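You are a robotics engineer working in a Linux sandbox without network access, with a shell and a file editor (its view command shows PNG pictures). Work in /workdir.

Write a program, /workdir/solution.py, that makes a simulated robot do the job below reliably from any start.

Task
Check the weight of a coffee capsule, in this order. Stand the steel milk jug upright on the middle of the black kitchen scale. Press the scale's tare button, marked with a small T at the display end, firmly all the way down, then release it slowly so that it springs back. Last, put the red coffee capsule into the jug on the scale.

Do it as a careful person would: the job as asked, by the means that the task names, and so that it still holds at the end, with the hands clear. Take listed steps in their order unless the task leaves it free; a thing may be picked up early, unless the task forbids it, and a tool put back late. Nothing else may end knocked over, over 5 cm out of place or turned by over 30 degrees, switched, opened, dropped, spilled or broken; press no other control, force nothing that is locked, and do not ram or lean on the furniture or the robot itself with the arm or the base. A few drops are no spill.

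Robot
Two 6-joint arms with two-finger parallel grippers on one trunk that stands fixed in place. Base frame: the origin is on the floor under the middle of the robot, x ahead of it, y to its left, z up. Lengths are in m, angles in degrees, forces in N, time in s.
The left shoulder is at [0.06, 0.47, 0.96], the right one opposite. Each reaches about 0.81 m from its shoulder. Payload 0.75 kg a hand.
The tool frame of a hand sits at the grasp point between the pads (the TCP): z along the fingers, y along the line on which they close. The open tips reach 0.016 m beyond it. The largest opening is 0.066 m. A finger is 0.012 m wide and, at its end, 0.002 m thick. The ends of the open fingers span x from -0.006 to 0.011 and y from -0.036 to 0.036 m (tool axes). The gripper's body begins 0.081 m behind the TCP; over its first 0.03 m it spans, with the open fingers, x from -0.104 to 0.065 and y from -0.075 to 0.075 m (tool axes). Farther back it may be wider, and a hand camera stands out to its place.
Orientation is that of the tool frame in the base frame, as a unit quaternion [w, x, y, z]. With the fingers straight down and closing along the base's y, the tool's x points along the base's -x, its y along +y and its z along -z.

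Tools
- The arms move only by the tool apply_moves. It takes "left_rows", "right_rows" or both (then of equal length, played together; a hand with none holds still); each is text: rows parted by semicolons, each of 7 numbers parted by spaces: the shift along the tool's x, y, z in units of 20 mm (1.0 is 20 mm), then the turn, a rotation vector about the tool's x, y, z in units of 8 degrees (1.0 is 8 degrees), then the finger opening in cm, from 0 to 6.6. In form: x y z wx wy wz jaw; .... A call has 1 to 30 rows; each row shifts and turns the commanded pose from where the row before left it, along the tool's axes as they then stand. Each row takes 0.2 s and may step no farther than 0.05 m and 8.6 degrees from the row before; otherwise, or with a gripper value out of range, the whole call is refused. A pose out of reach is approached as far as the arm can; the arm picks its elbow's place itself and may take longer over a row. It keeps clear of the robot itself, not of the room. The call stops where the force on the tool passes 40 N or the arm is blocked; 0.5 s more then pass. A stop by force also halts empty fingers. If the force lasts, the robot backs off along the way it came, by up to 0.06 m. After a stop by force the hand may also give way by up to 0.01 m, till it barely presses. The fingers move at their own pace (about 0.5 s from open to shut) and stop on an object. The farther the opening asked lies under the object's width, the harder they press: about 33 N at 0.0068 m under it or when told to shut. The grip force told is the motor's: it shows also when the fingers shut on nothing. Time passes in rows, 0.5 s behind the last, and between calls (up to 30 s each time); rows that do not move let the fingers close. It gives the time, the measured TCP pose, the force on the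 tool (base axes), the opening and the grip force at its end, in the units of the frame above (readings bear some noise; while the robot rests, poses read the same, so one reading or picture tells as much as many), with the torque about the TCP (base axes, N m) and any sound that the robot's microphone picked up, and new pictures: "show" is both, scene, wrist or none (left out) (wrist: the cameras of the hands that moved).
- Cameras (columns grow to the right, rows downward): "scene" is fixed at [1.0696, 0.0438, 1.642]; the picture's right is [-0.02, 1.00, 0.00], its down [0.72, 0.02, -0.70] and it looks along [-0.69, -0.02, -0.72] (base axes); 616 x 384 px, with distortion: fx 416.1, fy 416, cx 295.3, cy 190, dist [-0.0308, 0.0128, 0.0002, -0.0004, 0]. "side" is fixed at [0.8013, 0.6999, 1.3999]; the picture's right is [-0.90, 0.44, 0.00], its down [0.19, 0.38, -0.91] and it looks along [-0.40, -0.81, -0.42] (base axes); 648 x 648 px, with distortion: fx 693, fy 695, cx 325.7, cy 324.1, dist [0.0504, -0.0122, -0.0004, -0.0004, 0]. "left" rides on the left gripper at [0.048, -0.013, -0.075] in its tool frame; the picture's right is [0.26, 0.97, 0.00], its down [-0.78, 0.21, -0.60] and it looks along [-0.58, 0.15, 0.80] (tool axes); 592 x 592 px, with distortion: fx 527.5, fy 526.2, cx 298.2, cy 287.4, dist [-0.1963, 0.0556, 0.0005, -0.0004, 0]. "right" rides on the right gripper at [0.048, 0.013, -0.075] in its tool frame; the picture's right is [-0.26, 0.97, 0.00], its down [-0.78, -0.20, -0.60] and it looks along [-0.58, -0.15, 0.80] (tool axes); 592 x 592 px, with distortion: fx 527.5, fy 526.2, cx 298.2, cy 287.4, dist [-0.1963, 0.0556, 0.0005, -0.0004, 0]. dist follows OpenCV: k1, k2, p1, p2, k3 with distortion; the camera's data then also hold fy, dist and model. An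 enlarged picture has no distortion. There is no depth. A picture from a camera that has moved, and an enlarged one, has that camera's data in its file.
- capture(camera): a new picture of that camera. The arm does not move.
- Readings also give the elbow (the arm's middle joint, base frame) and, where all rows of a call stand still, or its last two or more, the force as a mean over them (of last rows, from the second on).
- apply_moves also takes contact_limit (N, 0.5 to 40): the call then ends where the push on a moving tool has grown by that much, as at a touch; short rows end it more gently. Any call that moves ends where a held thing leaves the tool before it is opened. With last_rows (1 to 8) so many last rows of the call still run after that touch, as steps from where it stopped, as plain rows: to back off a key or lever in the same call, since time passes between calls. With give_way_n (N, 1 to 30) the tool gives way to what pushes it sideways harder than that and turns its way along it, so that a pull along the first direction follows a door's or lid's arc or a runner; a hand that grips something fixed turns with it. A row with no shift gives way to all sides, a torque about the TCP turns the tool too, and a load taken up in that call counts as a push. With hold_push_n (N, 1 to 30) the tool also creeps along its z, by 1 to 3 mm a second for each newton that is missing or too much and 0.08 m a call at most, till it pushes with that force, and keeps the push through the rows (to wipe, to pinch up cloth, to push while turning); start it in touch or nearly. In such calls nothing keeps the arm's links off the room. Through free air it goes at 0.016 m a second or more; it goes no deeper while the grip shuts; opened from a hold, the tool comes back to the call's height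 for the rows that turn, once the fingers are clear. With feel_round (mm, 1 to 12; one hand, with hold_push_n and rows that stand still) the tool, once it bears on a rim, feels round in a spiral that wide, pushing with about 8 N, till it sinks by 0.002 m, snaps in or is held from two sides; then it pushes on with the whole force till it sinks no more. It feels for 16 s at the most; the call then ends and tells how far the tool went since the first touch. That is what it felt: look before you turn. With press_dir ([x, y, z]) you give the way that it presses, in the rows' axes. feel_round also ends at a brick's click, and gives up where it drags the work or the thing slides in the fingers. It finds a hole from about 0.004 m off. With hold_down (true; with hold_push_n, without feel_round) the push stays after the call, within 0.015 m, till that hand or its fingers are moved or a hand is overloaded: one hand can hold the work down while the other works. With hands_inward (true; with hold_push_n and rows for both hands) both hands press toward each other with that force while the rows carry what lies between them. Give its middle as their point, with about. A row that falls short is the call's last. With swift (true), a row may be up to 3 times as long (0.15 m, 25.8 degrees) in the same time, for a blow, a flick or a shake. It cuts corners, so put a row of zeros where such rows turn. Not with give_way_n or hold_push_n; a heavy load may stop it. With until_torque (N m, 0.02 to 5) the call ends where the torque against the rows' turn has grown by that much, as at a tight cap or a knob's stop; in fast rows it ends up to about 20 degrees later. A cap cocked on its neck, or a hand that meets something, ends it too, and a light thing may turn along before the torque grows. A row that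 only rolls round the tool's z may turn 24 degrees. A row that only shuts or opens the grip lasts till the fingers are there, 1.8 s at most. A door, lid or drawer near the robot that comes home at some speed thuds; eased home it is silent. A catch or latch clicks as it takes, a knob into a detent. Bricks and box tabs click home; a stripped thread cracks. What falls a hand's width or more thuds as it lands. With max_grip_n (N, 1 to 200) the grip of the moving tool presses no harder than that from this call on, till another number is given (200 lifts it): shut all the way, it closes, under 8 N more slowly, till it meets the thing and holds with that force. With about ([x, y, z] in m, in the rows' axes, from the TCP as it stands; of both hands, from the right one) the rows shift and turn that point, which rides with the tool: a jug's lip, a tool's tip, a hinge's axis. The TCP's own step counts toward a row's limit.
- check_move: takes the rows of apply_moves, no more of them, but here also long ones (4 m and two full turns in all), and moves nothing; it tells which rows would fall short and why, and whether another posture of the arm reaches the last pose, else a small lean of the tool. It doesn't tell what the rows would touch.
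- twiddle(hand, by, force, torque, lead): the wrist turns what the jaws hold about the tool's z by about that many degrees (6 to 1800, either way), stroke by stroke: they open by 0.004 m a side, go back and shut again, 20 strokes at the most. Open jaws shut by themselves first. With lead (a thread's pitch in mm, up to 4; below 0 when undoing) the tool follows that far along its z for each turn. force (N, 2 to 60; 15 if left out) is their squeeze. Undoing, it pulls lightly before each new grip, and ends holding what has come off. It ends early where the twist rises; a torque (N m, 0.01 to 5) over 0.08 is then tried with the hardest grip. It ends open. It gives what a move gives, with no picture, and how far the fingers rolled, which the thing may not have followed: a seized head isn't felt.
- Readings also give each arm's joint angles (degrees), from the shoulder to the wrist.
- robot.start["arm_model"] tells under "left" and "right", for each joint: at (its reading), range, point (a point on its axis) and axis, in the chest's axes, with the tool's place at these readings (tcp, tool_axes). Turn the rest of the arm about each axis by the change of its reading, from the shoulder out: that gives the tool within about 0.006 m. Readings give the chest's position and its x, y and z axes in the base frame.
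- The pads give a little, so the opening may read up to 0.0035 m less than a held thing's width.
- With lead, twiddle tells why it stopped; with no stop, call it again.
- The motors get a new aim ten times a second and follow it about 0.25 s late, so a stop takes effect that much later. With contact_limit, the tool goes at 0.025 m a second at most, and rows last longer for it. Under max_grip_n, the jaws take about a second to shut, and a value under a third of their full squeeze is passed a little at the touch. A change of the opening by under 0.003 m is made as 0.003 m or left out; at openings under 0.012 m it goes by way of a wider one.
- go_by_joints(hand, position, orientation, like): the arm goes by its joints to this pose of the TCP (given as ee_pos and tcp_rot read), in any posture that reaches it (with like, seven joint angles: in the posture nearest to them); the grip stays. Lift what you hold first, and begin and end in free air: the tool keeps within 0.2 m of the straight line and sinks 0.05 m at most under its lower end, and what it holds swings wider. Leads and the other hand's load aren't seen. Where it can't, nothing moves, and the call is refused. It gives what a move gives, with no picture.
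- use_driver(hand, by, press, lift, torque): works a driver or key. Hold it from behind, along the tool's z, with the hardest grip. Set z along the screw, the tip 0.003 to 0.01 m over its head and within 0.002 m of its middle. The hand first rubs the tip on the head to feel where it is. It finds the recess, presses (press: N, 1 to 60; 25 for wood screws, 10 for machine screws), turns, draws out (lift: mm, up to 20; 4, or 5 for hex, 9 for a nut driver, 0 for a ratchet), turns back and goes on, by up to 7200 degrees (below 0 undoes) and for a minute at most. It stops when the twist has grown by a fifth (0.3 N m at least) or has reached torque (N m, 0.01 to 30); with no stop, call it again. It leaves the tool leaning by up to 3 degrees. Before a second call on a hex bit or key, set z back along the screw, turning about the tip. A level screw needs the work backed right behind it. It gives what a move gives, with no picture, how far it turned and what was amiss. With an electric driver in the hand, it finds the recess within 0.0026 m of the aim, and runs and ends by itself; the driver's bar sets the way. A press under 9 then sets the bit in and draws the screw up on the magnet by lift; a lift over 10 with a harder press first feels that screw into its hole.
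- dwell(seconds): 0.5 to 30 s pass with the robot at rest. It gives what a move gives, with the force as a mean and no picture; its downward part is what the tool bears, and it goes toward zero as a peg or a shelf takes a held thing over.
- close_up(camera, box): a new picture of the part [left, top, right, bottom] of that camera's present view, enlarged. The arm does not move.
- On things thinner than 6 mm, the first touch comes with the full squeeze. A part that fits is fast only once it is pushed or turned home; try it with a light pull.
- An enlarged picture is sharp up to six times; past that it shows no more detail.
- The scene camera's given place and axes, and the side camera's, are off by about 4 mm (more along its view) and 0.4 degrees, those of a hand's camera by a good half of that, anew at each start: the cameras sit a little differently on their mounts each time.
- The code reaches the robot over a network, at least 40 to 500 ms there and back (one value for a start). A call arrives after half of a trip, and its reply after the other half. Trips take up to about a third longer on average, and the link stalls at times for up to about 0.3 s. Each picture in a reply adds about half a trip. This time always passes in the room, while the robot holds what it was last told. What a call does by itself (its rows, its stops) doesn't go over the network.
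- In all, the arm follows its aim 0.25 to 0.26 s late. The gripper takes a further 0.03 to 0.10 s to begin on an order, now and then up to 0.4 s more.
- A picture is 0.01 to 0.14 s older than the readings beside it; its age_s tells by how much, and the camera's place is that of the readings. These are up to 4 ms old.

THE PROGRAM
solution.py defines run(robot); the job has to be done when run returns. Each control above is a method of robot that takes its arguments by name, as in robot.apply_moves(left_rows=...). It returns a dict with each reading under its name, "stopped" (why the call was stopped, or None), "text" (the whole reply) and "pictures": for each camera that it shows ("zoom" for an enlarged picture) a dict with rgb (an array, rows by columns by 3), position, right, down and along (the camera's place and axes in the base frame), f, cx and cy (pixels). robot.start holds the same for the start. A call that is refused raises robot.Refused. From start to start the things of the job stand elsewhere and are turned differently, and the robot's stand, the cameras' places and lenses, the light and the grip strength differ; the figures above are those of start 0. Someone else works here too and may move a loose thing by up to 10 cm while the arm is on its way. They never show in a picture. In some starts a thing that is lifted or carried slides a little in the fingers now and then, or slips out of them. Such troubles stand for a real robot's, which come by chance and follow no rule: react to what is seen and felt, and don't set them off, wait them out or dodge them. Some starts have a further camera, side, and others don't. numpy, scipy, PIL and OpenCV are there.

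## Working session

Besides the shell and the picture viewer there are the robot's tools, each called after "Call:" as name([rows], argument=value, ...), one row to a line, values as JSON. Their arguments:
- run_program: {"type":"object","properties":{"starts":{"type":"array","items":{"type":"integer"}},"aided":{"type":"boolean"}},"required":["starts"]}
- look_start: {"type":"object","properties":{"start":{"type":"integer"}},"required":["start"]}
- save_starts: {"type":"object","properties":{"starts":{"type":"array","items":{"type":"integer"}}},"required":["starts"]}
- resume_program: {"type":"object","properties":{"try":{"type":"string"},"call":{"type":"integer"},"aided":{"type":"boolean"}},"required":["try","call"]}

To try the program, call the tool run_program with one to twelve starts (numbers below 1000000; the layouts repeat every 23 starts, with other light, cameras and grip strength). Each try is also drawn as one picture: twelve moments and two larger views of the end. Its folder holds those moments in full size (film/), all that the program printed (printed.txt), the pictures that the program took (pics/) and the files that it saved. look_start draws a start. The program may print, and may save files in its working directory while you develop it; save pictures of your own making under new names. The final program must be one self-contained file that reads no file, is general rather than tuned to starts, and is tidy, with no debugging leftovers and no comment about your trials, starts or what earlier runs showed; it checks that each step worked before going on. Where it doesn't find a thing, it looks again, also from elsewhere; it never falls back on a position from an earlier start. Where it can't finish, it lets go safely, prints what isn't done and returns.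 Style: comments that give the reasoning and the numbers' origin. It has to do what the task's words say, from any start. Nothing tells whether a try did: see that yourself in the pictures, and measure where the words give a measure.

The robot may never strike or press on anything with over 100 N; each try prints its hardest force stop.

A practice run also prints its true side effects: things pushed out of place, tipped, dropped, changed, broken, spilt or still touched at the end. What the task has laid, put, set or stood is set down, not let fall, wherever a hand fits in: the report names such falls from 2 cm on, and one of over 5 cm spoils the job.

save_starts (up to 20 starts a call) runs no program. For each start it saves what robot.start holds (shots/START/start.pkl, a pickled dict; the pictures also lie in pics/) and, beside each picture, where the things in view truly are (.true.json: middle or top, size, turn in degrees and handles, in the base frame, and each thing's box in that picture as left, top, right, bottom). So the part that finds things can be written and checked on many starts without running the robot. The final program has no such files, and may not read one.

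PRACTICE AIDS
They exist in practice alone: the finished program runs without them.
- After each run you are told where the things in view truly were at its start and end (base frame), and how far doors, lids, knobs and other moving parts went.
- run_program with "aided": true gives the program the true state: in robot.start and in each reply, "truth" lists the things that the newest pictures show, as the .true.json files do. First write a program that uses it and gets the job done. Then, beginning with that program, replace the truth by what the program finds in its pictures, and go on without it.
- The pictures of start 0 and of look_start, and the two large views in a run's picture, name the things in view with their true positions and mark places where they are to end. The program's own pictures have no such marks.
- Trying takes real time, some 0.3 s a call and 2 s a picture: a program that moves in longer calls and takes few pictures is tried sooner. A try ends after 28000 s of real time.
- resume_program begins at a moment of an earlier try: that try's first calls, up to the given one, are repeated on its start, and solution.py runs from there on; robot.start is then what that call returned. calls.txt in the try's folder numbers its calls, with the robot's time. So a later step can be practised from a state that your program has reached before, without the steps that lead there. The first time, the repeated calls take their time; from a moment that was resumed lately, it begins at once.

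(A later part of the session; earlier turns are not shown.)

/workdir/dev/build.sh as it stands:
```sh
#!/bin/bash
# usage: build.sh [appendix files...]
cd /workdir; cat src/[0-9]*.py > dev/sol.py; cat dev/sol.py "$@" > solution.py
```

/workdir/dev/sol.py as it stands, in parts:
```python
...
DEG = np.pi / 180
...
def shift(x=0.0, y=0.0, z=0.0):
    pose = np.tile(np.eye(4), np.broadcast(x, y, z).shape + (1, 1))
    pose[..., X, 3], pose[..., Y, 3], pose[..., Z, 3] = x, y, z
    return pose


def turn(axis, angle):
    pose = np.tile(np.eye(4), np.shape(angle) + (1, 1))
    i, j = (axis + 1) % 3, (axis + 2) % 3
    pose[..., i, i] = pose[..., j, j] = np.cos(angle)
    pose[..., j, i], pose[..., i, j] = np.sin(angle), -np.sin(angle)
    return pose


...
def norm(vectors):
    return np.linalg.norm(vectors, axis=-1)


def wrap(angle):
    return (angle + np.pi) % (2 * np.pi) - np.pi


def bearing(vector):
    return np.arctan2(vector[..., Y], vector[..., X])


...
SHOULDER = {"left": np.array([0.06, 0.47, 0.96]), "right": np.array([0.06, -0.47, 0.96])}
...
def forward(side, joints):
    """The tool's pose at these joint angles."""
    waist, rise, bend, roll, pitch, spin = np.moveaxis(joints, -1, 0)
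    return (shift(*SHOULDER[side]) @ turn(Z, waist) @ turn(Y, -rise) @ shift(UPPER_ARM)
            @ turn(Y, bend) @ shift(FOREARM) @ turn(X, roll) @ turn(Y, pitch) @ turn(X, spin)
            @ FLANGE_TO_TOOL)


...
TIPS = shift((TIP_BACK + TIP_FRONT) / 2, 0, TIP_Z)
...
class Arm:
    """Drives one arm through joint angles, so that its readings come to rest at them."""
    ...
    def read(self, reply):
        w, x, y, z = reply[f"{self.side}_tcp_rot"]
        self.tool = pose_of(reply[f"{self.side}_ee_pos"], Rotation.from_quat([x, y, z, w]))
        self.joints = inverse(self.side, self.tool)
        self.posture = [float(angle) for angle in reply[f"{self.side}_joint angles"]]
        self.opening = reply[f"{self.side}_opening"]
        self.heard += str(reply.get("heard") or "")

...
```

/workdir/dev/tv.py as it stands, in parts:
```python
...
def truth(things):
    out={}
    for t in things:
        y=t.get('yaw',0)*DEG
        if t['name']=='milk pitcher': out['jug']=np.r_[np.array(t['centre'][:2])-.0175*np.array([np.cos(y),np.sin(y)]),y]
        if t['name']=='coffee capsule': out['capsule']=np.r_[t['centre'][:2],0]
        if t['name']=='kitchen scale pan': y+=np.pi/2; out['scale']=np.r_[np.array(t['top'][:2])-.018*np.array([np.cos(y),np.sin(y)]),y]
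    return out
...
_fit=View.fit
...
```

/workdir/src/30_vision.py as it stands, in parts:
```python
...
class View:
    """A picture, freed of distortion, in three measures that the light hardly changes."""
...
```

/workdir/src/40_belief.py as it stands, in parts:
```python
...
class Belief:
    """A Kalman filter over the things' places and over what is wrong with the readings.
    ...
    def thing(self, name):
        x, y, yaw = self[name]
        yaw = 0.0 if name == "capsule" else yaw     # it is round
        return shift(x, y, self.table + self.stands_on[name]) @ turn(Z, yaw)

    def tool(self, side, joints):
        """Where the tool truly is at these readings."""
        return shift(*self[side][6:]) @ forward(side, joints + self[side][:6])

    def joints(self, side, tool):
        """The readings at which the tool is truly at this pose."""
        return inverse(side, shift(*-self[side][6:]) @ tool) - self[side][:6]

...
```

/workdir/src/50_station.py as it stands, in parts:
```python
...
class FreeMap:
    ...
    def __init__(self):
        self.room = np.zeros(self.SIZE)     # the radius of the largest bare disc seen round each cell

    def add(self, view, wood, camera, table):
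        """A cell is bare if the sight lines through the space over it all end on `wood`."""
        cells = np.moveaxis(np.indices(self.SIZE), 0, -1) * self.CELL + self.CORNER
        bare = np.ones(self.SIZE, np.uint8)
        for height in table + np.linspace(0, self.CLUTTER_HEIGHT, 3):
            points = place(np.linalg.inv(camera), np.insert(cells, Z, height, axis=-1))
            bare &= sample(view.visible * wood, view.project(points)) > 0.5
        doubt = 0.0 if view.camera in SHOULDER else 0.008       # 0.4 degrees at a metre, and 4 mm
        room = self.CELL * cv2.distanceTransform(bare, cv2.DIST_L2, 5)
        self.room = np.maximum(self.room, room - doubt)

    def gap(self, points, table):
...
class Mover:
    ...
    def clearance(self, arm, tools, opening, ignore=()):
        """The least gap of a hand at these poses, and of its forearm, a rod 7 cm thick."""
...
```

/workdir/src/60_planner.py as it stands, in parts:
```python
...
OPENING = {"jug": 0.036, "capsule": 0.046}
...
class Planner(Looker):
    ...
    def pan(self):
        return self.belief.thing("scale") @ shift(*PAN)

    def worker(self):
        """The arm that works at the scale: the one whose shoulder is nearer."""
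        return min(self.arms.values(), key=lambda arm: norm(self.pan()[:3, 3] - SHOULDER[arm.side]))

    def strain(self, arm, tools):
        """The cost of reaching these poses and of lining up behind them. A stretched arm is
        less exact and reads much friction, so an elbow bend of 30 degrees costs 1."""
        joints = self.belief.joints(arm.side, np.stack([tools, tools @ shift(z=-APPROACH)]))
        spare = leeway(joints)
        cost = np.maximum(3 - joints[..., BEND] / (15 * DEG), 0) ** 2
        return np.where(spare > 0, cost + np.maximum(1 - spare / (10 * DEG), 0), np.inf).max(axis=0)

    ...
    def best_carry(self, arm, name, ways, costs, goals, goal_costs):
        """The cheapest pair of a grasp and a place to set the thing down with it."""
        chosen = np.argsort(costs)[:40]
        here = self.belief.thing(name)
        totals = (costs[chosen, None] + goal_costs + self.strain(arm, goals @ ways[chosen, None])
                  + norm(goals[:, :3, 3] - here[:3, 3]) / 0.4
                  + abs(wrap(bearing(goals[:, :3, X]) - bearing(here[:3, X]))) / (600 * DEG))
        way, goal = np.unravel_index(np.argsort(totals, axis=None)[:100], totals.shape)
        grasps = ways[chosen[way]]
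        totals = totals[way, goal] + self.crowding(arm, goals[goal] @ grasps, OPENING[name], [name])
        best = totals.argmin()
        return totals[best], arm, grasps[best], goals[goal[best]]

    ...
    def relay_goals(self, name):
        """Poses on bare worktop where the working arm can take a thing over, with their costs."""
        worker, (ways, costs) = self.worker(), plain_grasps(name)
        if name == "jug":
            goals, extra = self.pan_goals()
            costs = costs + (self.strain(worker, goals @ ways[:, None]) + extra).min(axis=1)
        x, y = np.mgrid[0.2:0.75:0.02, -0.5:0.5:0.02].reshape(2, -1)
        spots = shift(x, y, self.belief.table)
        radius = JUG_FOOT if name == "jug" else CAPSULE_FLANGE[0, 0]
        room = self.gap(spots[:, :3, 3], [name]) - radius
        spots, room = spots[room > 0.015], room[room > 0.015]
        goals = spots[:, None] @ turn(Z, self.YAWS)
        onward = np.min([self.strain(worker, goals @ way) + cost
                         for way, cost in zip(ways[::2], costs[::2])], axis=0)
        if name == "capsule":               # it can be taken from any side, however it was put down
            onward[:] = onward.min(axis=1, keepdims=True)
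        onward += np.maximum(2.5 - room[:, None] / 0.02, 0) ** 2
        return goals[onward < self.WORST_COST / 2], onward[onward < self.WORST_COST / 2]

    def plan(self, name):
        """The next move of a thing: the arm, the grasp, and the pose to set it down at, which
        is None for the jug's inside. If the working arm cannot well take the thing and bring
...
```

View /workdir/dev/m0.png

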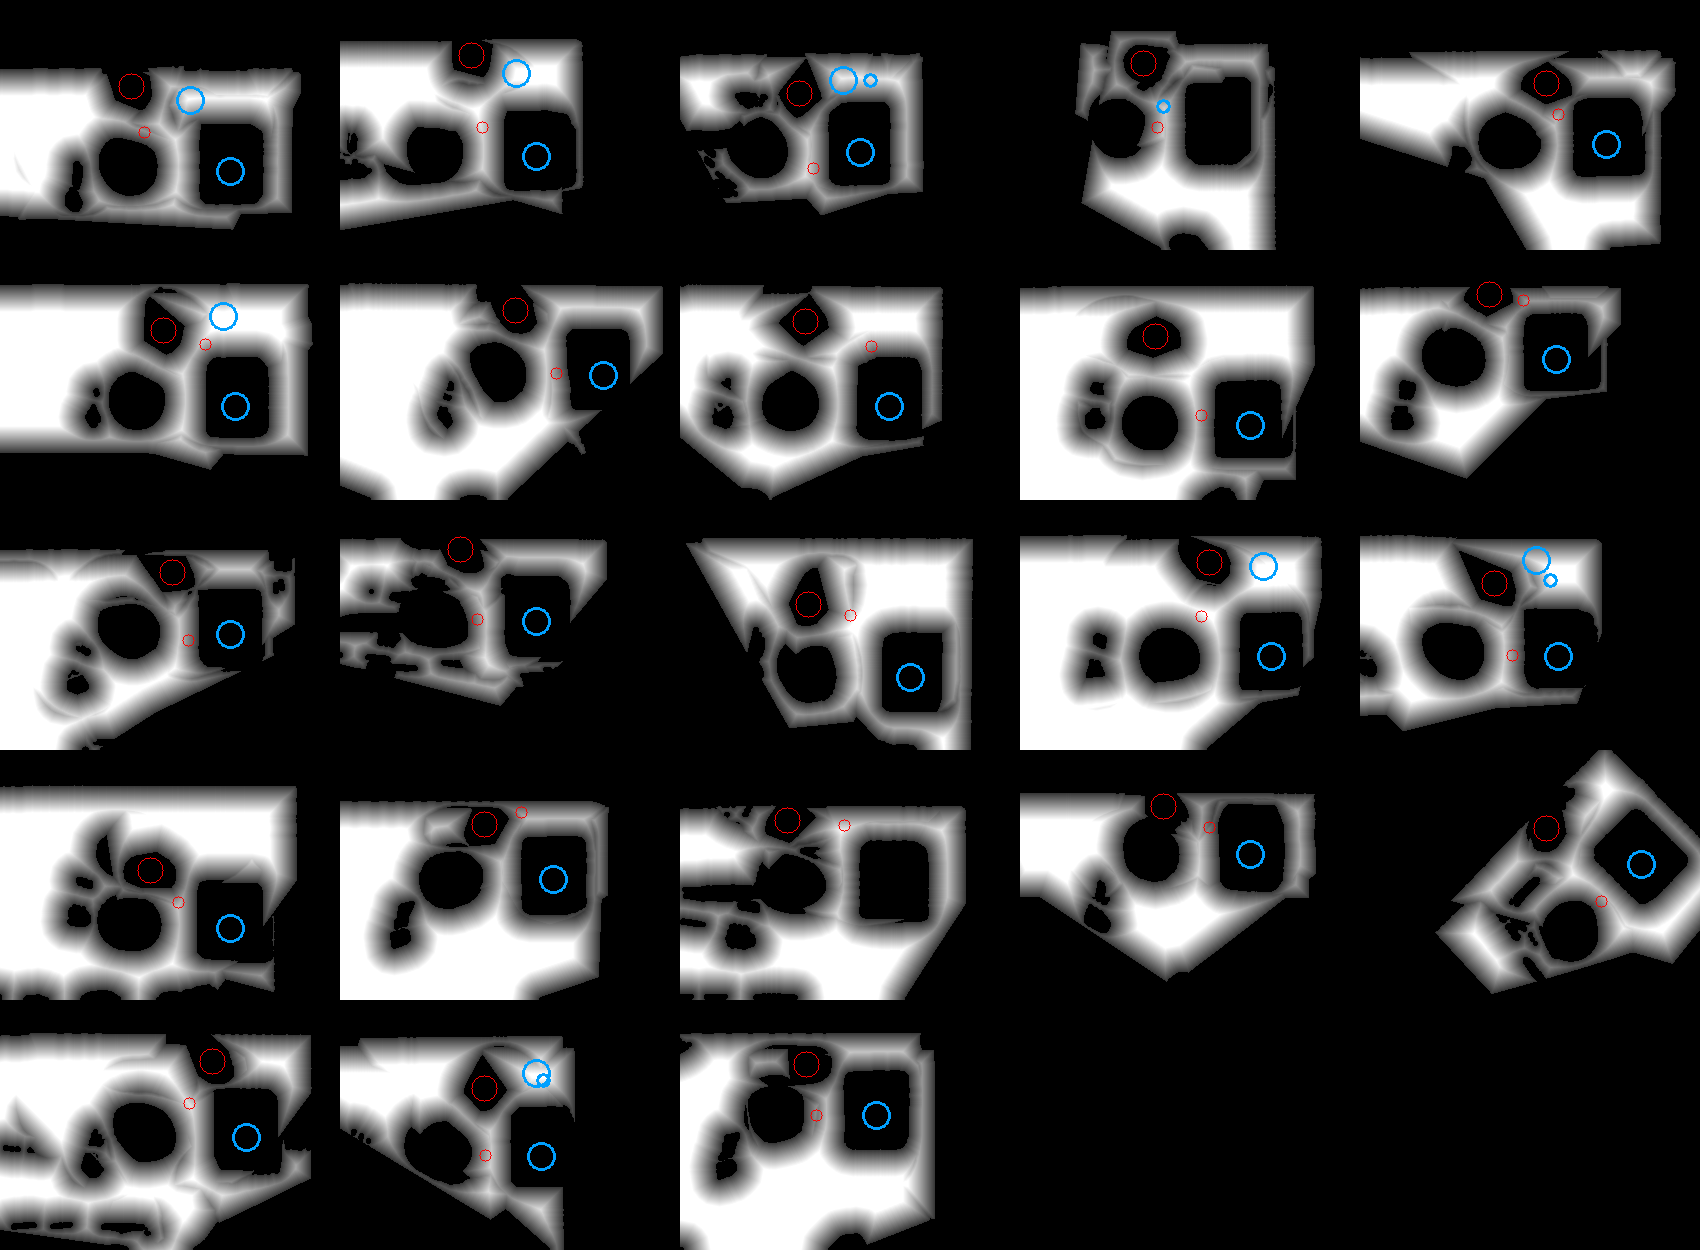

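```bash
cd /workdir; python3 - <<'E'
def sub(path, old, new, count=1):
    s=open(path).read(); assert old in s, (path, old); open(path,'w').write(s.replace(old,new,count))
sub('src/50_station.py','''        self.room = np.zeros(self.SIZE)     # the radius of the largest bare disc seen round each cell
''','''        self.bare = np.zeros(self.SIZE, np.uint8)
        self.room = np.zeros(self.SIZE)     # how far each cell is from one that is not bare
''')
sub('src/50_station.py','''        doubt = 0.0 if view.camera in SHOULDER else 0.008       # 0.4 degrees at a metre, and 4 mm
        room = self.CELL * cv2.distanceTransform(bare, cv2.DIST_L2, 5)
        self.room = np.maximum(self.room, room - doubt)
''','''        # Each view is trimmed by what it may be off, or two together could wipe out a thin spoon.
        doubt = 0.003 if view.camera in SHOULDER else 0.009
        self.bare |= self.CELL * cv2.distanceTransform(bare, cv2.DIST_L2, 5) > doubt
        self.room = self.CELL * cv2.distanceTransform(self.bare, cv2.DIST_L2, 5)
''')
sub('src/60_planner.py','''        spots, room = spots[room > 0.015], room[room > 0.015]
        goals = spots[:, None] @ turn(Z, self.YAWS)
        onward = np.min([self.strain(worker, goals @ way) + cost
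                         for way, cost in zip(ways[::2], costs[::2])], axis=0)
        if name == "capsule":               # it can be taken from any side, however it was put down
            onward[:] = onward.min(axis=1, keepdims=True)
''','''        spots, room = spots[room > 0.015], room[room > 0.015]
        if name == "jug":                   # it can also just be turned round where it stands
            spots, room = np.r_[spots, [shift(*self.belief.thing(name)[:3, 3])]], np.r_[room, 0.04]
        goals = spots[:, None] @ turn(Z, self.YAWS)
        onward = np.min([self.strain(worker, goals @ way) + cost
                         for way, cost in zip(ways[::2], costs[::2])], axis=0)
        to_worker = bearing(SHOULDER[worker.side] - goals[..., :3, 3])
        onward += abs(wrap(self.YAWS - to_worker)) / (120 * DEG)
        if name == "capsule":               # it can be taken from any side, however it was put down
            onward[:] = onward.min(axis=1, keepdims=True)
''')
E
dev/build.sh; timeout 500 python3 -u dev/p1.py | cut -c1-170
cat > dev/dbg.py <<'E'


# ================= development only
import pickle as _pickle, time
np.set_printoptions(linewidth=200, suppress=True, precision=1)
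DBG = open('debug.txt', 'w'); LOG = []; SEES = []; SPY = []
def say(*a): print(*a, file=DBG, flush=True)
def truth_of(things):
    out = {}
    for t in things:
        y = t.get('yaw', 0) * DEG
        if t['name'] == 'milk pitcher': out['jug'] = np.r_[np.array(t['centre'][:2]) - .0175 * np.array([np.cos(y), np.sin(y)]), y]; out['jugzt'] = (t['centre'][2], t['tilt'])
        if t['name'] == 'coffee capsule': out['capsule'] = np.r_[t['centre'][:2], 0]; out['capzt'] = (t['centre'][2], t['tilt'])
        if t['name'] == 'kitchen scale pan': y += np.pi / 2; out['scale'] = np.r_[np.array(t['top'][:2]) - .018 * np.array([np.cos(y), np.sin(y)]), y]
        if 'tare' in t['name']: out['button'] = t['now']
    return out
class Spy:
    def __init__(s, r):
        s.r = r; s.start = r.start; s.Refused = r.Refused; s.truth = truth_of(r.start.get('truth', [])); s.clock = 0; s.last = r.start; LOG.append(('start', {}, r.start))
    def __getattr__(s, n):
        def call(**kw):
            try: rep = getattr(s.r, n)(**kw)
            except s.Refused as e: say('  REFUSED', n, e); raise
            s.truth.update(truth_of(rep.get('truth', []))); s.clock = rep.get('clock', s.clock)
            if 'left_ee_pos' in rep: s.last = rep
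            LOG.append((n, kw, rep))
            if rep.get('stopped'): say('  STOP', len(LOG) - 1, rep['stopped'])
            if rep.get('heard'): say('  SOUND', len(LOG) - 1, rep['heard'])
            return rep
        return call
_follow = Arm.follow
def follow(s, path, *a, **k):
    r = _follow(s, path, *a, **k); g = forward(s.side, path[-1])
    say(f'  #{len(LOG)-1} t{s.robot.clock:.0f} {s.side} to', np.round((g @ TIPS)[:3, 3] * 1000), 'miss', (s.tool @ TIPS - g @ TIPS)[:3, 3] * 1000, 'bend', round(s.joints[2] / DEG), 'open', round(s.opening * 1000, 1), 'F', s.robot.last[s.side + '_ft_force'])
    return r
Arm.follow = follow
FITS = []; _fit = View.fit
def fit(s, *a):
    r = _fit(s, *a); FITS.append(f'{r[2]:.2f}/{r[3]:.1f}'); return r
View.fit = fit
_see = Belief.see
def see(s, view, name, centre, span):
    FITS.clear(); old = s[name].copy(); pre = copy.deepcopy(s); r = _see(s, view, name, centre, span)
    t = SPY[0].truth.get(name); e = None
    if t is not None: e = (s[name] - t); e = np.array([e[0] * 1000, e[1] * 1000, wrap(e[2]) / DEG])
    ch = s[name] - old
    say(f' #{len(LOG)-1} SEE {view.camera} {name} {r}', ' '.join(FITS), 'chg', np.array([ch[0] * 1000, ch[1] * 1000, wrap(ch[2]) / DEG]), 'err', e, 'table', round(s.table * 1000, 1))
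    SEES.append(dict(call=len(LOG) - 1, name=name, centre=centre, span=span, pre=pre.__dict__, post=copy.deepcopy(s).__dict__, ok=r, camera=view.camera,
                     mount=getattr(view, 'mount', None), visible=np.packbits(view.visible > .5), truth=dict(SPY[0].truth)))
    return r
Belief.see = see
def traced(cls, name, show):
    old = getattr(cls, name)
    def new(s, *a, **k):
        try: r = old(s, *a, **k)
        except Trouble as e:
            if name == 'step': say('TROUBLE', e)
            raise
        text = show(s, a, r)
        if text is not None: say(name.upper(), f'#{len(LOG)-1}', text)
        return r
    setattr(cls, name, new)
def _desc(s, arm, tool):
    q = s.belief.joints(arm.side, tool); return 'lean%.0f bend%.0f roll%.0f' % (np.arccos(-tool[2, 2]) / DEG, q[2] / DEG, q[5] / DEG)
traced(Job, 'step', lambda s, a, r: None)
traced(Job, 'plan', lambda s, a, r: f"{a[0]} {r[0].side} {'rim' if a[0] == 'jug' and abs((r[1] @ TIPS)[1, 3]) > .01 else ''} {_desc(s, r[0], s.belief.thing(a[0]) @ r[1])} gap {1000 * s.clearance(r[0], s.belief.thing(a[0]) @ r[1], OPENING[a[0]], [a[0]]):.0f} -> " + ('jug' if r[2] is None else f"{r[2][:3, 3] * 1000} yaw {bearing(r[2][:3, 0]) / DEG:.0f}"))
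traced(Job, 'plan_press', lambda s, a, r: _desc(s, a[0], s.belief.thing('scale') @ r))
traced(Job, 'plan_drop', lambda s, a, r: _desc(s, a[0], r))
traced(Job, 'jug_seen_centred', lambda s, a, r: f"{r} {(s.belief.thing('jug') - s.pan())[:2, 3] * 1000}")
traced(Job, 'grasp', lambda s, a, r: f"{a[1]} opening {a[0].opening * 1000:.1f}")
traced(View, 'read_display', lambda s, a, r: str(r))
traced(View, 'red_in_jug', lambda s, a, r: f"{s.camera} {r:.3f}")
_run = run
def run(robot):
    robot = Spy(robot); SPY.append(robot)
    try: _run(robot)
    except Exception:
        import traceback; print(traceback.format_exc())
    say('END clock', robot.clock, 'calls', len(LOG))
    _pickle.dump(dict(log=LOG, sees=SEES), open('log.pkl', 'wb'))
E
dev/build.sh dev/dbg.py; df -h /workdir | tail -1; du -sh runs
```

```text
0 1.2s 
   jug right  [lean24 bend64 roll-88 gap44] -> [ 0.42 -0.12] yaw 150 [lean24 bend59 roll93 gap44] 
   jug left  [lean40 bend45 roll-48 gap43] -> [0.67 0.18] yaw 135 [lean40 bend53 roll36 gap61] press lean25 bend48 roll0 gap31 
   capsule left  [lean52 bend33 roll6 gap10] -> drop [lean50 bend48 roll-0 gap-6] tips z -2
1 3.7s 
   jug right  [lean24 bend104 roll15 gap44] -> [ 0.33 -0.12] yaw 135 [lean24 bend61 roll115 gap44] 
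   jug left  [lean36 bend63 roll-38 gap43] -> [0.63 0.08] yaw 135 [lean36 bend46 roll17 gap61] press lean30 bend43 roll0 gap27 
   capsule left  [lean52 bend35 roll-22 gap6] -> drop [lean50 bend42 roll-0 gap-6] tips z -2
2 1.5s 
   jug right  [lean24 bend49 roll-103 gap44] -> [ 0.44 -0.15] yaw 135 [lean24 bend52 roll101 gap44] 
   jug left  [lean44 bend44 roll-27 gap43] -> [0.62 0.03] yaw 135 [lean44 bend52 roll14 gap61] press lean40 bend48 roll0 gap34 
   capsule right  [lean44 bend38 roll1 gap13] -> [0.4  0.06] yaw 45 [lean44 bend66 roll-44 gap24] 
   capsule left  [lean4 bend51 roll-0 gap24] -> drop [lean60 bend48 roll-0 gap-2] tips z 2
3 2.4s 
   jug right  [lean20 bend61 roll-116 gap44] -> [ 0.35 -0.14] yaw 120 [lean20 bend56 roll122 gap44] 
   jug left  [lean28 bend43 roll-7 gap44] -> [0.55 0.08] yaw 120 [lean28 bend55 roll32 gap62] press lean20 bend50 roll-0 gap18 
   capsule right  [lean28 bend45 roll-56 gap20] -> [ 0.48 -0.08] yaw 0 [lean28 bend62 roll-54 gap25] 
   capsule left  [lean40 bend38 roll-5 gap17] -> drop [lean35 bend47 roll0 gap-10] tips z -7
4 0.5s 
   jug left  [lean24 bend81 roll-12 gap44] -> [0.59 0.23] yaw 135 [lean24 bend64 roll30 gap62] press lean10 bend61 roll-17 gap23 
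   capsule left  [lean28 bend50 roll65 gap11] -> drop [lean25 bend48 roll0 gap-12] tips z -10
5 2.0s 
   jug right  [lean24 bend67 roll51 gap44] -> [ 0.4  -0.18] yaw 120 [lean24 bend57 roll117 gap44] 
   jug left  [lean44 bend45 roll-5 gap43] -> [0.63 0.2 ] yaw 120 [lean44 bend64 roll65 gap61] press lean15 bend51 roll0 gap18 
   capsule left  [lean4 bend51 roll-45 gap20] -> drop [lean35 bend45 roll0 gap-10] tips z -7
6 0.4s 
   jug left rim [lean10 bend54 roll-20 gap50] -> [0.54 0.28] yaw -30 [lean10 bend52 roll13 gap68] press lean10 bend84 roll-17 gap24 
   capsule left  [lean12 bend39 roll49 gap16] -> drop [lean10 bend54 roll-0 gap-15] tips z -18
7 0.6s 
   jug left  [lean32 bend43 roll-28 gap44] -> [0.63 0.12] yaw 135 [lean32 bend48 roll21 gap62] press lean25 bend46 roll0 gap24 
   capsule left  [lean16 bend49 roll-53 gap21] -> drop [lean45 bend44 roll-0 gap-7] tips z -4
8 1.5s 
   jug left  [lean52 bend25 roll77 gap42] -> [0.69 0.18] yaw 120 [lean52 bend50 roll69 gap60] press lean25 bend43 roll0 gap31 
   capsule left  [lean52 bend32 roll10 gap0] -> drop [lean50 bend43 roll0 gap-6] tips z -2
9 0.7s 
   jug left rim [lean30 bend39 roll-41 gap49] -> [0.49 0.08] yaw 0 [lean30 bend59 roll2 gap67] press lean15 bend56 roll-35 gap21 
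   capsule left  [lean36 bend57 roll91 gap12] -> drop [lean25 bend51 roll0 gap-12] tips z -10
10 0.3s 
   jug left  [lean24 bend64 roll-59 gap44] -> [0.56 0.18] yaw 135 [lean24 bend68 roll22 gap62] press lean10 bend59 roll-17 gap18 
   capsule left  [lean40 bend42 roll-48 gap0] -> drop [lean25 bend51 roll0 gap-12] tips z -10
11 1.2s 
   jug left  [lean28 bend45 roll-18 gap44] -> [0.52 0.08] yaw 120 [lean28 bend63 roll31 gap62] press lean15 bend49 roll-17 gap18 
   capsule left  [lean48 bend27 roll-22 gap6] -> drop [lean30 bend48 roll-0 gap-11] tips z -9
12 0.4s 
   jug left  [lean48 bend46 roll-45 gap43] -> [0.69 0.18] yaw 135 [lean48 bend56 roll46 gap61] press lean30 bend49 roll-0 gap39 
   capsule left  [lean32 bend45 roll21 gap48] -> drop [lean55 bend47 roll0 gap-4] tips z -0
13 1.9s 
   jug left rim [lean0 bend60 roll-59 gap51] -> [0.35 0.06] yaw 120 [lean0 bend55 roll-159 gap51] 
   jug left  [lean28 bend96 roll10 gap44] -> [0.63 0.24] yaw 120 [lean28 bend51 roll53 gap62] press lean10 bend54 roll-17 gap26 
   capsule left  [lean24 bend43 roll-6 gap43] -> drop [lean30 bend46 roll-0 gap-11] tips z -9
14 2.1s 
   jug right rim [lean10 bend63 roll87 gap50] -> [ 0.41 -0.11] yaw 105 [lean10 bend48 roll-45 gap50] 
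   jug left  [lean36 bend53 roll29 gap43] -> [0.63 0.08] yaw 135 [lean36 bend48 roll18 gap61] press lean30 bend45 roll0 gap28 
   capsule right  [lean44 bend35 roll-26 gap9] -> [0.4  0.06] yaw 0 [lean44 bend69 roll21 gap26] 
   capsule left  [lean4 bend51 roll-0 gap38] -> drop [lean50 bend44 roll-0 gap-6] tips z -2
15 0.4s 
   jug left  [lean52 bend39 roll71 gap42] -> [0.69 0.18] yaw 120 [lean52 bend46 roll67 gap60] press lean30 bend48 roll0 gap39 
   capsule left  [lean44 bend31 roll21 gap9] -> drop [lean55 bend46 roll0 gap-4] tips z -0
16 0.7s 
   jug right  [lean24 bend89 roll23 gap44] -> [ 0.38 -0.08] yaw 150 [lean24 bend51 roll97 gap44] 
   jug left  [lean28 bend50 roll-42 gap44] -> [0.55 0.13] yaw 135 [lean28 bend69 roll17 gap62] press lean10 bend49 roll-33 gap27 
   capsule left  [lean4 bend54 roll-38 gap11] -> drop [lean25 bend44 roll-0 gap-12] tips z -10
17 0.6s 
   jug right  [lean24 bend107 roll-36 gap44] -> [ 0.37 -0.19] yaw 120 [lean24 bend65 roll120 gap44] 
   jug left  [lean44 bend47 roll-10 gap43] -> [0.56 0.13] yaw 120 [lean44 bend77 roll59 gap61] press lean15 bend53 roll-18 gap22 
   capsule left  [lean16 bend46 roll-19 gap21] -> drop [lean30 bend47 roll-0 gap-11] tips z -9
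18 0.9s 
   jug left rim [lean25 bend44 roll19 gap49] -> [0.47 0.18] yaw -75 [lean25 bend78 roll37 gap67] press lean10 bend79 roll-34 gap24 
   capsule left  [lean4 bend51 roll40 gap15] -> drop [lean10 bend58 roll0 gap-15] tips z -18
19 0.4s 
   jug left  [lean24 bend83 roll-12 gap44] -> [0.5  0.33] yaw 135 [lean24 bend93 roll46 gap62] press lean15 bend76 roll-54 gap20 
   capsule left  [lean20 bend40 roll30 gap28] -> drop [lean0 bend59 roll0 gap-15] tips z -20
20 0.5s 
   jug left  [lean24 bend90 roll76 gap44] -> [0.57 0.23] yaw 105 [lean24 bend55 roll65 gap62] press lean10 bend67 roll-17 gap22 
   capsule left  [lean16 bend48 roll29 gap31] -> drop [lean20 bend48 roll-0 gap-13] tips z -12
21 1.9s 
   jug right  [lean24 bend56 roll-82 gap44] -> [ 0.38 -0.22] yaw 120 [lean24 bend72 roll118 gap44] 
   jug left  [lean52 bend44 roll-14 gap43] -> [0.63 0.09] yaw 120 [lean52 bend61 roll63 gap60] press lean30 bend48 roll0 gap28 
   capsule right  [lean48 bend43 roll-52 gap6] -> [0.4 0.1] yaw 0 [lean48 bend62 roll-3 gap30] 
   capsule left  [lean4 bend56 roll134 gap45] -> drop [lean50 bend46 roll0 gap-6] tips z -2
22 1.3s 
   jug left  [lean28 bend42 roll27 gap44] -> [0.51 0.08] yaw 105 [lean28 bend60 roll50 gap62] press lean15 bend51 roll-35 gap28 
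   capsule left  [lean48 bend30 roll-24 gap6] -> drop [lean25 bend45 roll-0 gap-12] tips z -10
/dev/vda        252G  2.4G   79G   3% /
707M	runs
```

```bash
cd /workdir; python3 - <<'E'
def sub(path, old, new, count=1):
    s=open(path).read(); assert old in s, (path, old); open(path,'w').write(s.replace(old,new,count))
sub('src/60_planner.py','''        here = self.belief.thing(name)
        totals = (costs[chosen, None] + goal_costs + self.strain(arm, goals @ ways[chosen, None])
                  + norm(goals[:, :3, 3] - here[:3, 3]) / 0.4
                  + abs(wrap(bearing(goals[:, :3, X]) - bearing(here[:3, X]))) / (600 * DEG))
''','''        here = self.belief.thing(name)
        start, stops, end = here[:2, 3], goals[:, :2, 3], self.pan()[:2, 3]
        detour = norm(stops - start) + norm(end - stops) - norm(end - start)
        turning = abs(wrap(bearing(goals[:, :3, X]) - bearing(here[:3, X])))
        totals = (costs[chosen, None] + self.strain(arm, goals @ ways[chosen, None])
                  + goal_costs + detour / 0.3 + turning / (600 * DEG))
''')
E
dev/build.sh dev/dbg.py
```

```text
(no output)
```

Call:
run_program(starts=[0,6,8], aided=true)

```text
start 0: the program ran to its end; ended at 309 s after 176 calls; force stops 0; side effects: milk pitcher tipped; picture: runs/013_start0/film.png
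truly, at the start (base frame, m): milk pitcher middle [0.426, -0.132, 0.945], turned -67.0 degrees; kitchen scale pan top [0.673, 0.18, 0.918], turned -90.0 degrees; kitchen scale tare button middle [0.569, 0.125, 0.919], slid to -0.0 (shut 0.0, open 0.002); coffee capsule middle [0.556, -0.076, 0.913], turned 91.0 degrees
truly, at the end (base frame, m): milk pitcher middle [0.551, -0.174, 0.93], turned -12.0 degrees; kitchen scale pan top [0.673, 0.18, 0.918], turned -90.0 degrees; kitchen scale tare button middle [0.569, 0.125, 0.919], slid to -0.0 (shut 0.0, open 0.002); coffee capsule middle [0.556, -0.076, 0.913], turned 91.0 degrees
truly, parts that move: kitchen scale tare button slides from 0 (shut) to 2 (open) mm: -0 at the start, -0 to -0 on the way, -0 at the end
Trouble: the right arm stopped in row 11 (right hand): the held thing left the tool; the commanded pose is now the measured one.
Trouble: the jug is nowhere to be seen.
Trouble: the jug is nowhere to be seen.
Trouble: the jug is nowhere to be seen.
Trouble: the jug is nowhere to be seen.
Not done: the jug is not on the middle of the scale; the scale is not tared; the capsule is not in the jug.

start 6: the program ran to its end; ended at 118 s after 80 calls; force stops 0; side effects: none; picture: runs/013_start6/film.png
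truly, at the start (base frame, m): milk pitcher middle [0.355, 0.006, 0.945], turned -36.0 degrees; kitchen scale pan top [0.537, 0.28, 0.918], turned -90.0 degrees; kitchen scale tare button middle [0.433, 0.225, 0.919], slid to -0.0 (shut 0.0, open 0.002); coffee capsule middle [0.531, 0.138, 0.913], turned -20.0 degrees; kitchen scale middle [0.519, 0.28, 0.909], turned -90.0 degrees
truly, at the end (base frame, m): milk pitcher middle [0.559, 0.271, 0.963], turned -26.0 degrees; kitchen scale pan top [0.537, 0.28, 0.918], turned -90.0 degrees; kitchen scale tare button middle [0.433, 0.225, 0.919], slid to -0.0 (shut 0.0, open 0.002); coffee capsule middle [0.533, 0.286, 0.936], turned -133.0 degrees; kitchen scale middle [0.519, 0.28, 0.909], turned -90.0 degrees
truly, parts that move: kitchen scale tare button slides from 0 (shut) to 2 (open) mm: -0 at the start, -0 to 2 on the way, -0 at the end
Done.

start 8: the program ran to its end; ended at 316 s after 214 calls; force stops 0; side effects: none; picture: runs/013_start8/film.png
truly, at the start (base frame, m): milk pitcher middle [0.427, -0.088, 0.945], turned 69.0 degrees; kitchen scale pan top [0.685, 0.18, 0.918], turned -90.0 degrees; kitchen scale tare button middle [0.581, 0.125, 0.919], slid to -0.0 (shut 0.0, open 0.002); coffee capsule middle [0.656, 0.035, 0.913], turned -68.0 degrees
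truly, at the end (base frame, m): milk pitcher middle [0.676, 0.194, 0.963], turned 120.0 degrees; kitchen scale pan top [0.685, 0.18, 0.918], turned -90.0 degrees; kitchen scale tare button middle [0.581, 0.125, 0.919], slid to -0.0 (shut 0.0, open 0.002)
truly, parts that move: kitchen scale tare button slides from 0 (shut) to 2 (open) mm: -0 at the start, -0 to 2 on the way, -0 at the end
Trouble: the capsule is nowhere to be seen.
Trouble: the capsule is nowhere to be seen.
Trouble: the capsule is nowhere to be seen.
Trouble: the capsule is nowhere to be seen.
Not done: the capsule is not in the jug.
```

```bash
cd /workdir; head -50 runs/013_start0/debug.txt | cut -c1-190
```

```text
 #4 SEE scene scale moved 0.98/1.0 chg [651.7 179.5  -0.1] err [-3.3 -0.5 -0.1] table 906.4
 #6 SEE scene jug moved 0.79/1.0 chg [ 413.7 -118.3  -68.6] err [-5.5 -2.4 -1.6] table 906.1
 #8 SEE scene capsule moved 1.00/1.0 chg [553.2 -78.    0. ] err [-2.8 -2.  -0. ] table 906.1
PLAN #10 jug right  lean24 bend66 roll-86 gap 44 -> [ 414.  -118.2  906.1] yaw 150
  #11 t22 right to [ 373. -142. 1094.] miss [0.4 1.  2.5] bend 36 open 65.9 F [-15.3, -16.0, -13.4]
 #13 SEE right jug there 0.85/1.0 chg [ 1.8 -2.  -0.2] err [-3.3 -4.3 -1.8] table 903.5
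PLAN #13 jug right  lean24 bend66 roll-85 gap 44 -> [ 415.8 -120.2  903.5] yaw 150
  #14 t27 right to [ 442. -184. 1017.] miss [ 0.2 -2.1  0.2] bend 60 open 65.9 F [21.8, 10.0, 5.3]
 #15 SEE right jug there 0.92/1.0 chg [ 5.1 -2.   0.5] err [ 1.8 -6.3 -1.4] table 903.9
  #17 t31 right to [ 440. -165.  974.] miss [-1.9  1.5  2.8] bend 64 open 35.9 F [3.7, 0.8, 7.2]
  #18 t32 right to [ 440. -165.  974.] miss [-0.3 -1.  -4.6] bend 65 open 35.9 F [-15.6, -7.1, -3.0]
  #19 t33 right to [ 440. -165.  974.] miss [2.6 1.4 2.5] bend 64 open 35.9 F [-0.2, 0.5, -9.9]
  #20 t34 right to [ 440. -165.  974.] miss [0.  0.2 1.6] bend 65 open 35.9 F [19.7, 9.6, 3.3]
GRASP #21 jug opening 5.2
  #22 t38 right to [ 436. -167. 1023.] miss [ 2.6 -1.2 -4.7] bend 64 open 4.8 F [1.5, 0.7, -9.1]
  STOP 23 stopped in row 11 (right hand): the held thing left the tool; the commanded pose is now the measured one
  #24 t42 right to [ 366.  -97. 1014.] miss [ 83.5 -11.9   8.3] bend 68 open 0.0 F [6.9, 4.5, -1.5]
TROUBLE the right arm stopped in row 11 (right hand): the held thing left the tool; the commanded pose is now the measured one
  #25 t44 right to [ 443. -113. 1068.] miss [-0.7 -0.6  1.9] bend 68 open 0.0 F [10.9, 9.2, 1.6]
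  #26 t47 right to [ 302. -462. 1149.] miss [0.2 2.2 1.1] bend 77 open 0.0 F [12.5, 0.5, 9.6]
 #28 SEE scene jug None 0.19/1.0 0.15/1.0 0.12/1.0 chg [0. 0. 0.] err [-113.    48.1  -56.4] table 903.9
 #29 SEE scene jug None 0.21/1.0 0.13/1.0 0.14/1.0 chg [0. 0. 0.] err [-113.    48.1  -56.4] table 903.9
 #30 SEE scene jug None 0.17/1.0 0.15/1.0 0.11/1.0 chg [0. 0. 0.] err [-113.    48.1  -56.4] table 903.9
 #31 SEE scene jug None 0.22/1.0 0.16/1.0 0.13/1.0 chg [0. 0. 0.] err [-113.    48.1  -56.4] table 903.9
 #32 SEE scene jug None 0.20/1.0 0.14/1.0 0.13/1.0 chg [0. 0. 0.] err [-113.    48.1  -56.4] table 903.9
 #33 SEE scene jug None 0.13/1.0 0.06/1.0 0.13/1.0 chg [0. 0. 0.] err [-113.    48.1  -56.4] table 903.9
 #35 SEE side jug None 0.17/1.0 0.22/1.0 0.12/1.0 chg [0. 0. 0.] err [-113.    48.1  -56.4] table 903.9
 #36 SEE side jug None 0.12/1.0 0.15/1.0 0.09/1.0 chg [0. 0. 0.] err [-113.    48.1  -56.4] table 903.9
 #37 SEE side jug None 0.17/1.0 0.30/1.0 0.14/1.0 chg [0. 0. 0.] err [-113.    48.1  -56.4] table 903.9
 #38 SEE side jug None 0.18/1.0 0.14/1.0 0.16/1.0 chg [0. 0. 0.] err [-113.    48.1  -56.4] table 903.9
 #39 SEE side jug None 0.16/1.0 0.13/1.0 0.09/1.0 chg [0. 0. 0.] err [-113.    48.1  -56.4] table 903.9
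 #40 SEE side jug None 0.16/1.0 0.12/1.0 0.12/1.0 chg [0. 0. 0.] err [-113.    48.1  -56.4] table 903.9
  #41 t68 left to [ 277.  394. 1154.] miss [ 1.1  2.7 -1.3] bend 78 open 65.9 F [11.2, -3.0, 8.9]
 #43 SEE left jug None 0.18/1.0 0.25/1.0 0.26/1.0 chg [0. 0. 0.] err [-113.    48.1  -56.4] table 903.9
  #44 t73 left to [ 477.  387. 1142.] miss [-1.3  0.7  2.2] bend 39 open 65.9 F [-20.2, 2.9, -15.0]
 #45 SEE left jug None 0.22/1.0 0.29/1.0 0.25/1.0 chg [0. 0. 0.] err [-113.    48.1  -56.4] table 903.9
  #46 t77 left to [ 427.  208. 1129.] miss [-1.2 -1.1 -3. ] bend 42 open 65.9 F [-0.8, 1.3, 5.7]
 #47 SEE left jug None 0.45/1.0 0.15/1.0 0.22/1.0 chg [0. 0. 0.] err [-113.    48.1  -56.4] table 903.9
  #48 t81 left to [ 274.  213. 1154.] miss [0.2 0.6 2. ] bend 58 open 65.9 F [10.7, -11.1, 10.1]
 #49 SEE left jug None 0.25/1.0 0.25/1.0 0.17/0.8 chg [0. 0. 0.] err [-113.    48.1  -56.4] table 903.9
  #50 t85 left to [ 324.  104. 1129.] miss [ 0.8 -0.4 -0.6] bend 42 open 65.9 F [-11.0, 16.2, -12.6]
 #51 SEE left jug None 0.26/1.0 0.20/1.0 0.14/1.0 chg [0. 0. 0.] err [-113.    48.1  -56.4] table 903.9
  #52 t90 left to [ 300.  470. 1150.] miss [ 0.1 -1.5  1.7] bend 77 open 65.9 F [12.2, -1.8, 8.6]
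  #53 t91 right to [ 276. -385. 1152.] miss [-1.9 -0.6 -0.4] bend 78 open 0.0 F [11.6, 3.3, 7.4]
 #55 SEE right jug None 0.16/1.0 0.12/1.0 0.17/1.0 chg [0. 0. 0.] err [-113.    48.1  -56.4] table 903.9
  #56 t96 right to [ 477. -380. 1140.] miss [-1.4  0.7 -4.2] bend 40 open 65.9 F [-18.7, -2.6, -12.9]
 #57 SEE right jug None 0.23/1.0 0.16/0.9 0.13/1.0 chg [0. 0. 0.] err [-113.    48.1  -56.4] table 903.9
  #58 t100 right to [ 424. -202. 1126.] miss [-0.9 -0.2 -2. ] bend 43 open 65.9 F [4.8, 2.7, 8.4]
 #59 SEE right jug None 0.14/1.0 0.12/1.0 0.49/1.0 chg [0. 0. 0.] err [-113.    48.1  -56.4] table 903.9
  #60 t104 right to [ 269. -207. 1152.] miss [2.1 0.1 2. ] bend 57 open 65.9 F [10.7, 13.4, 11.4]
```

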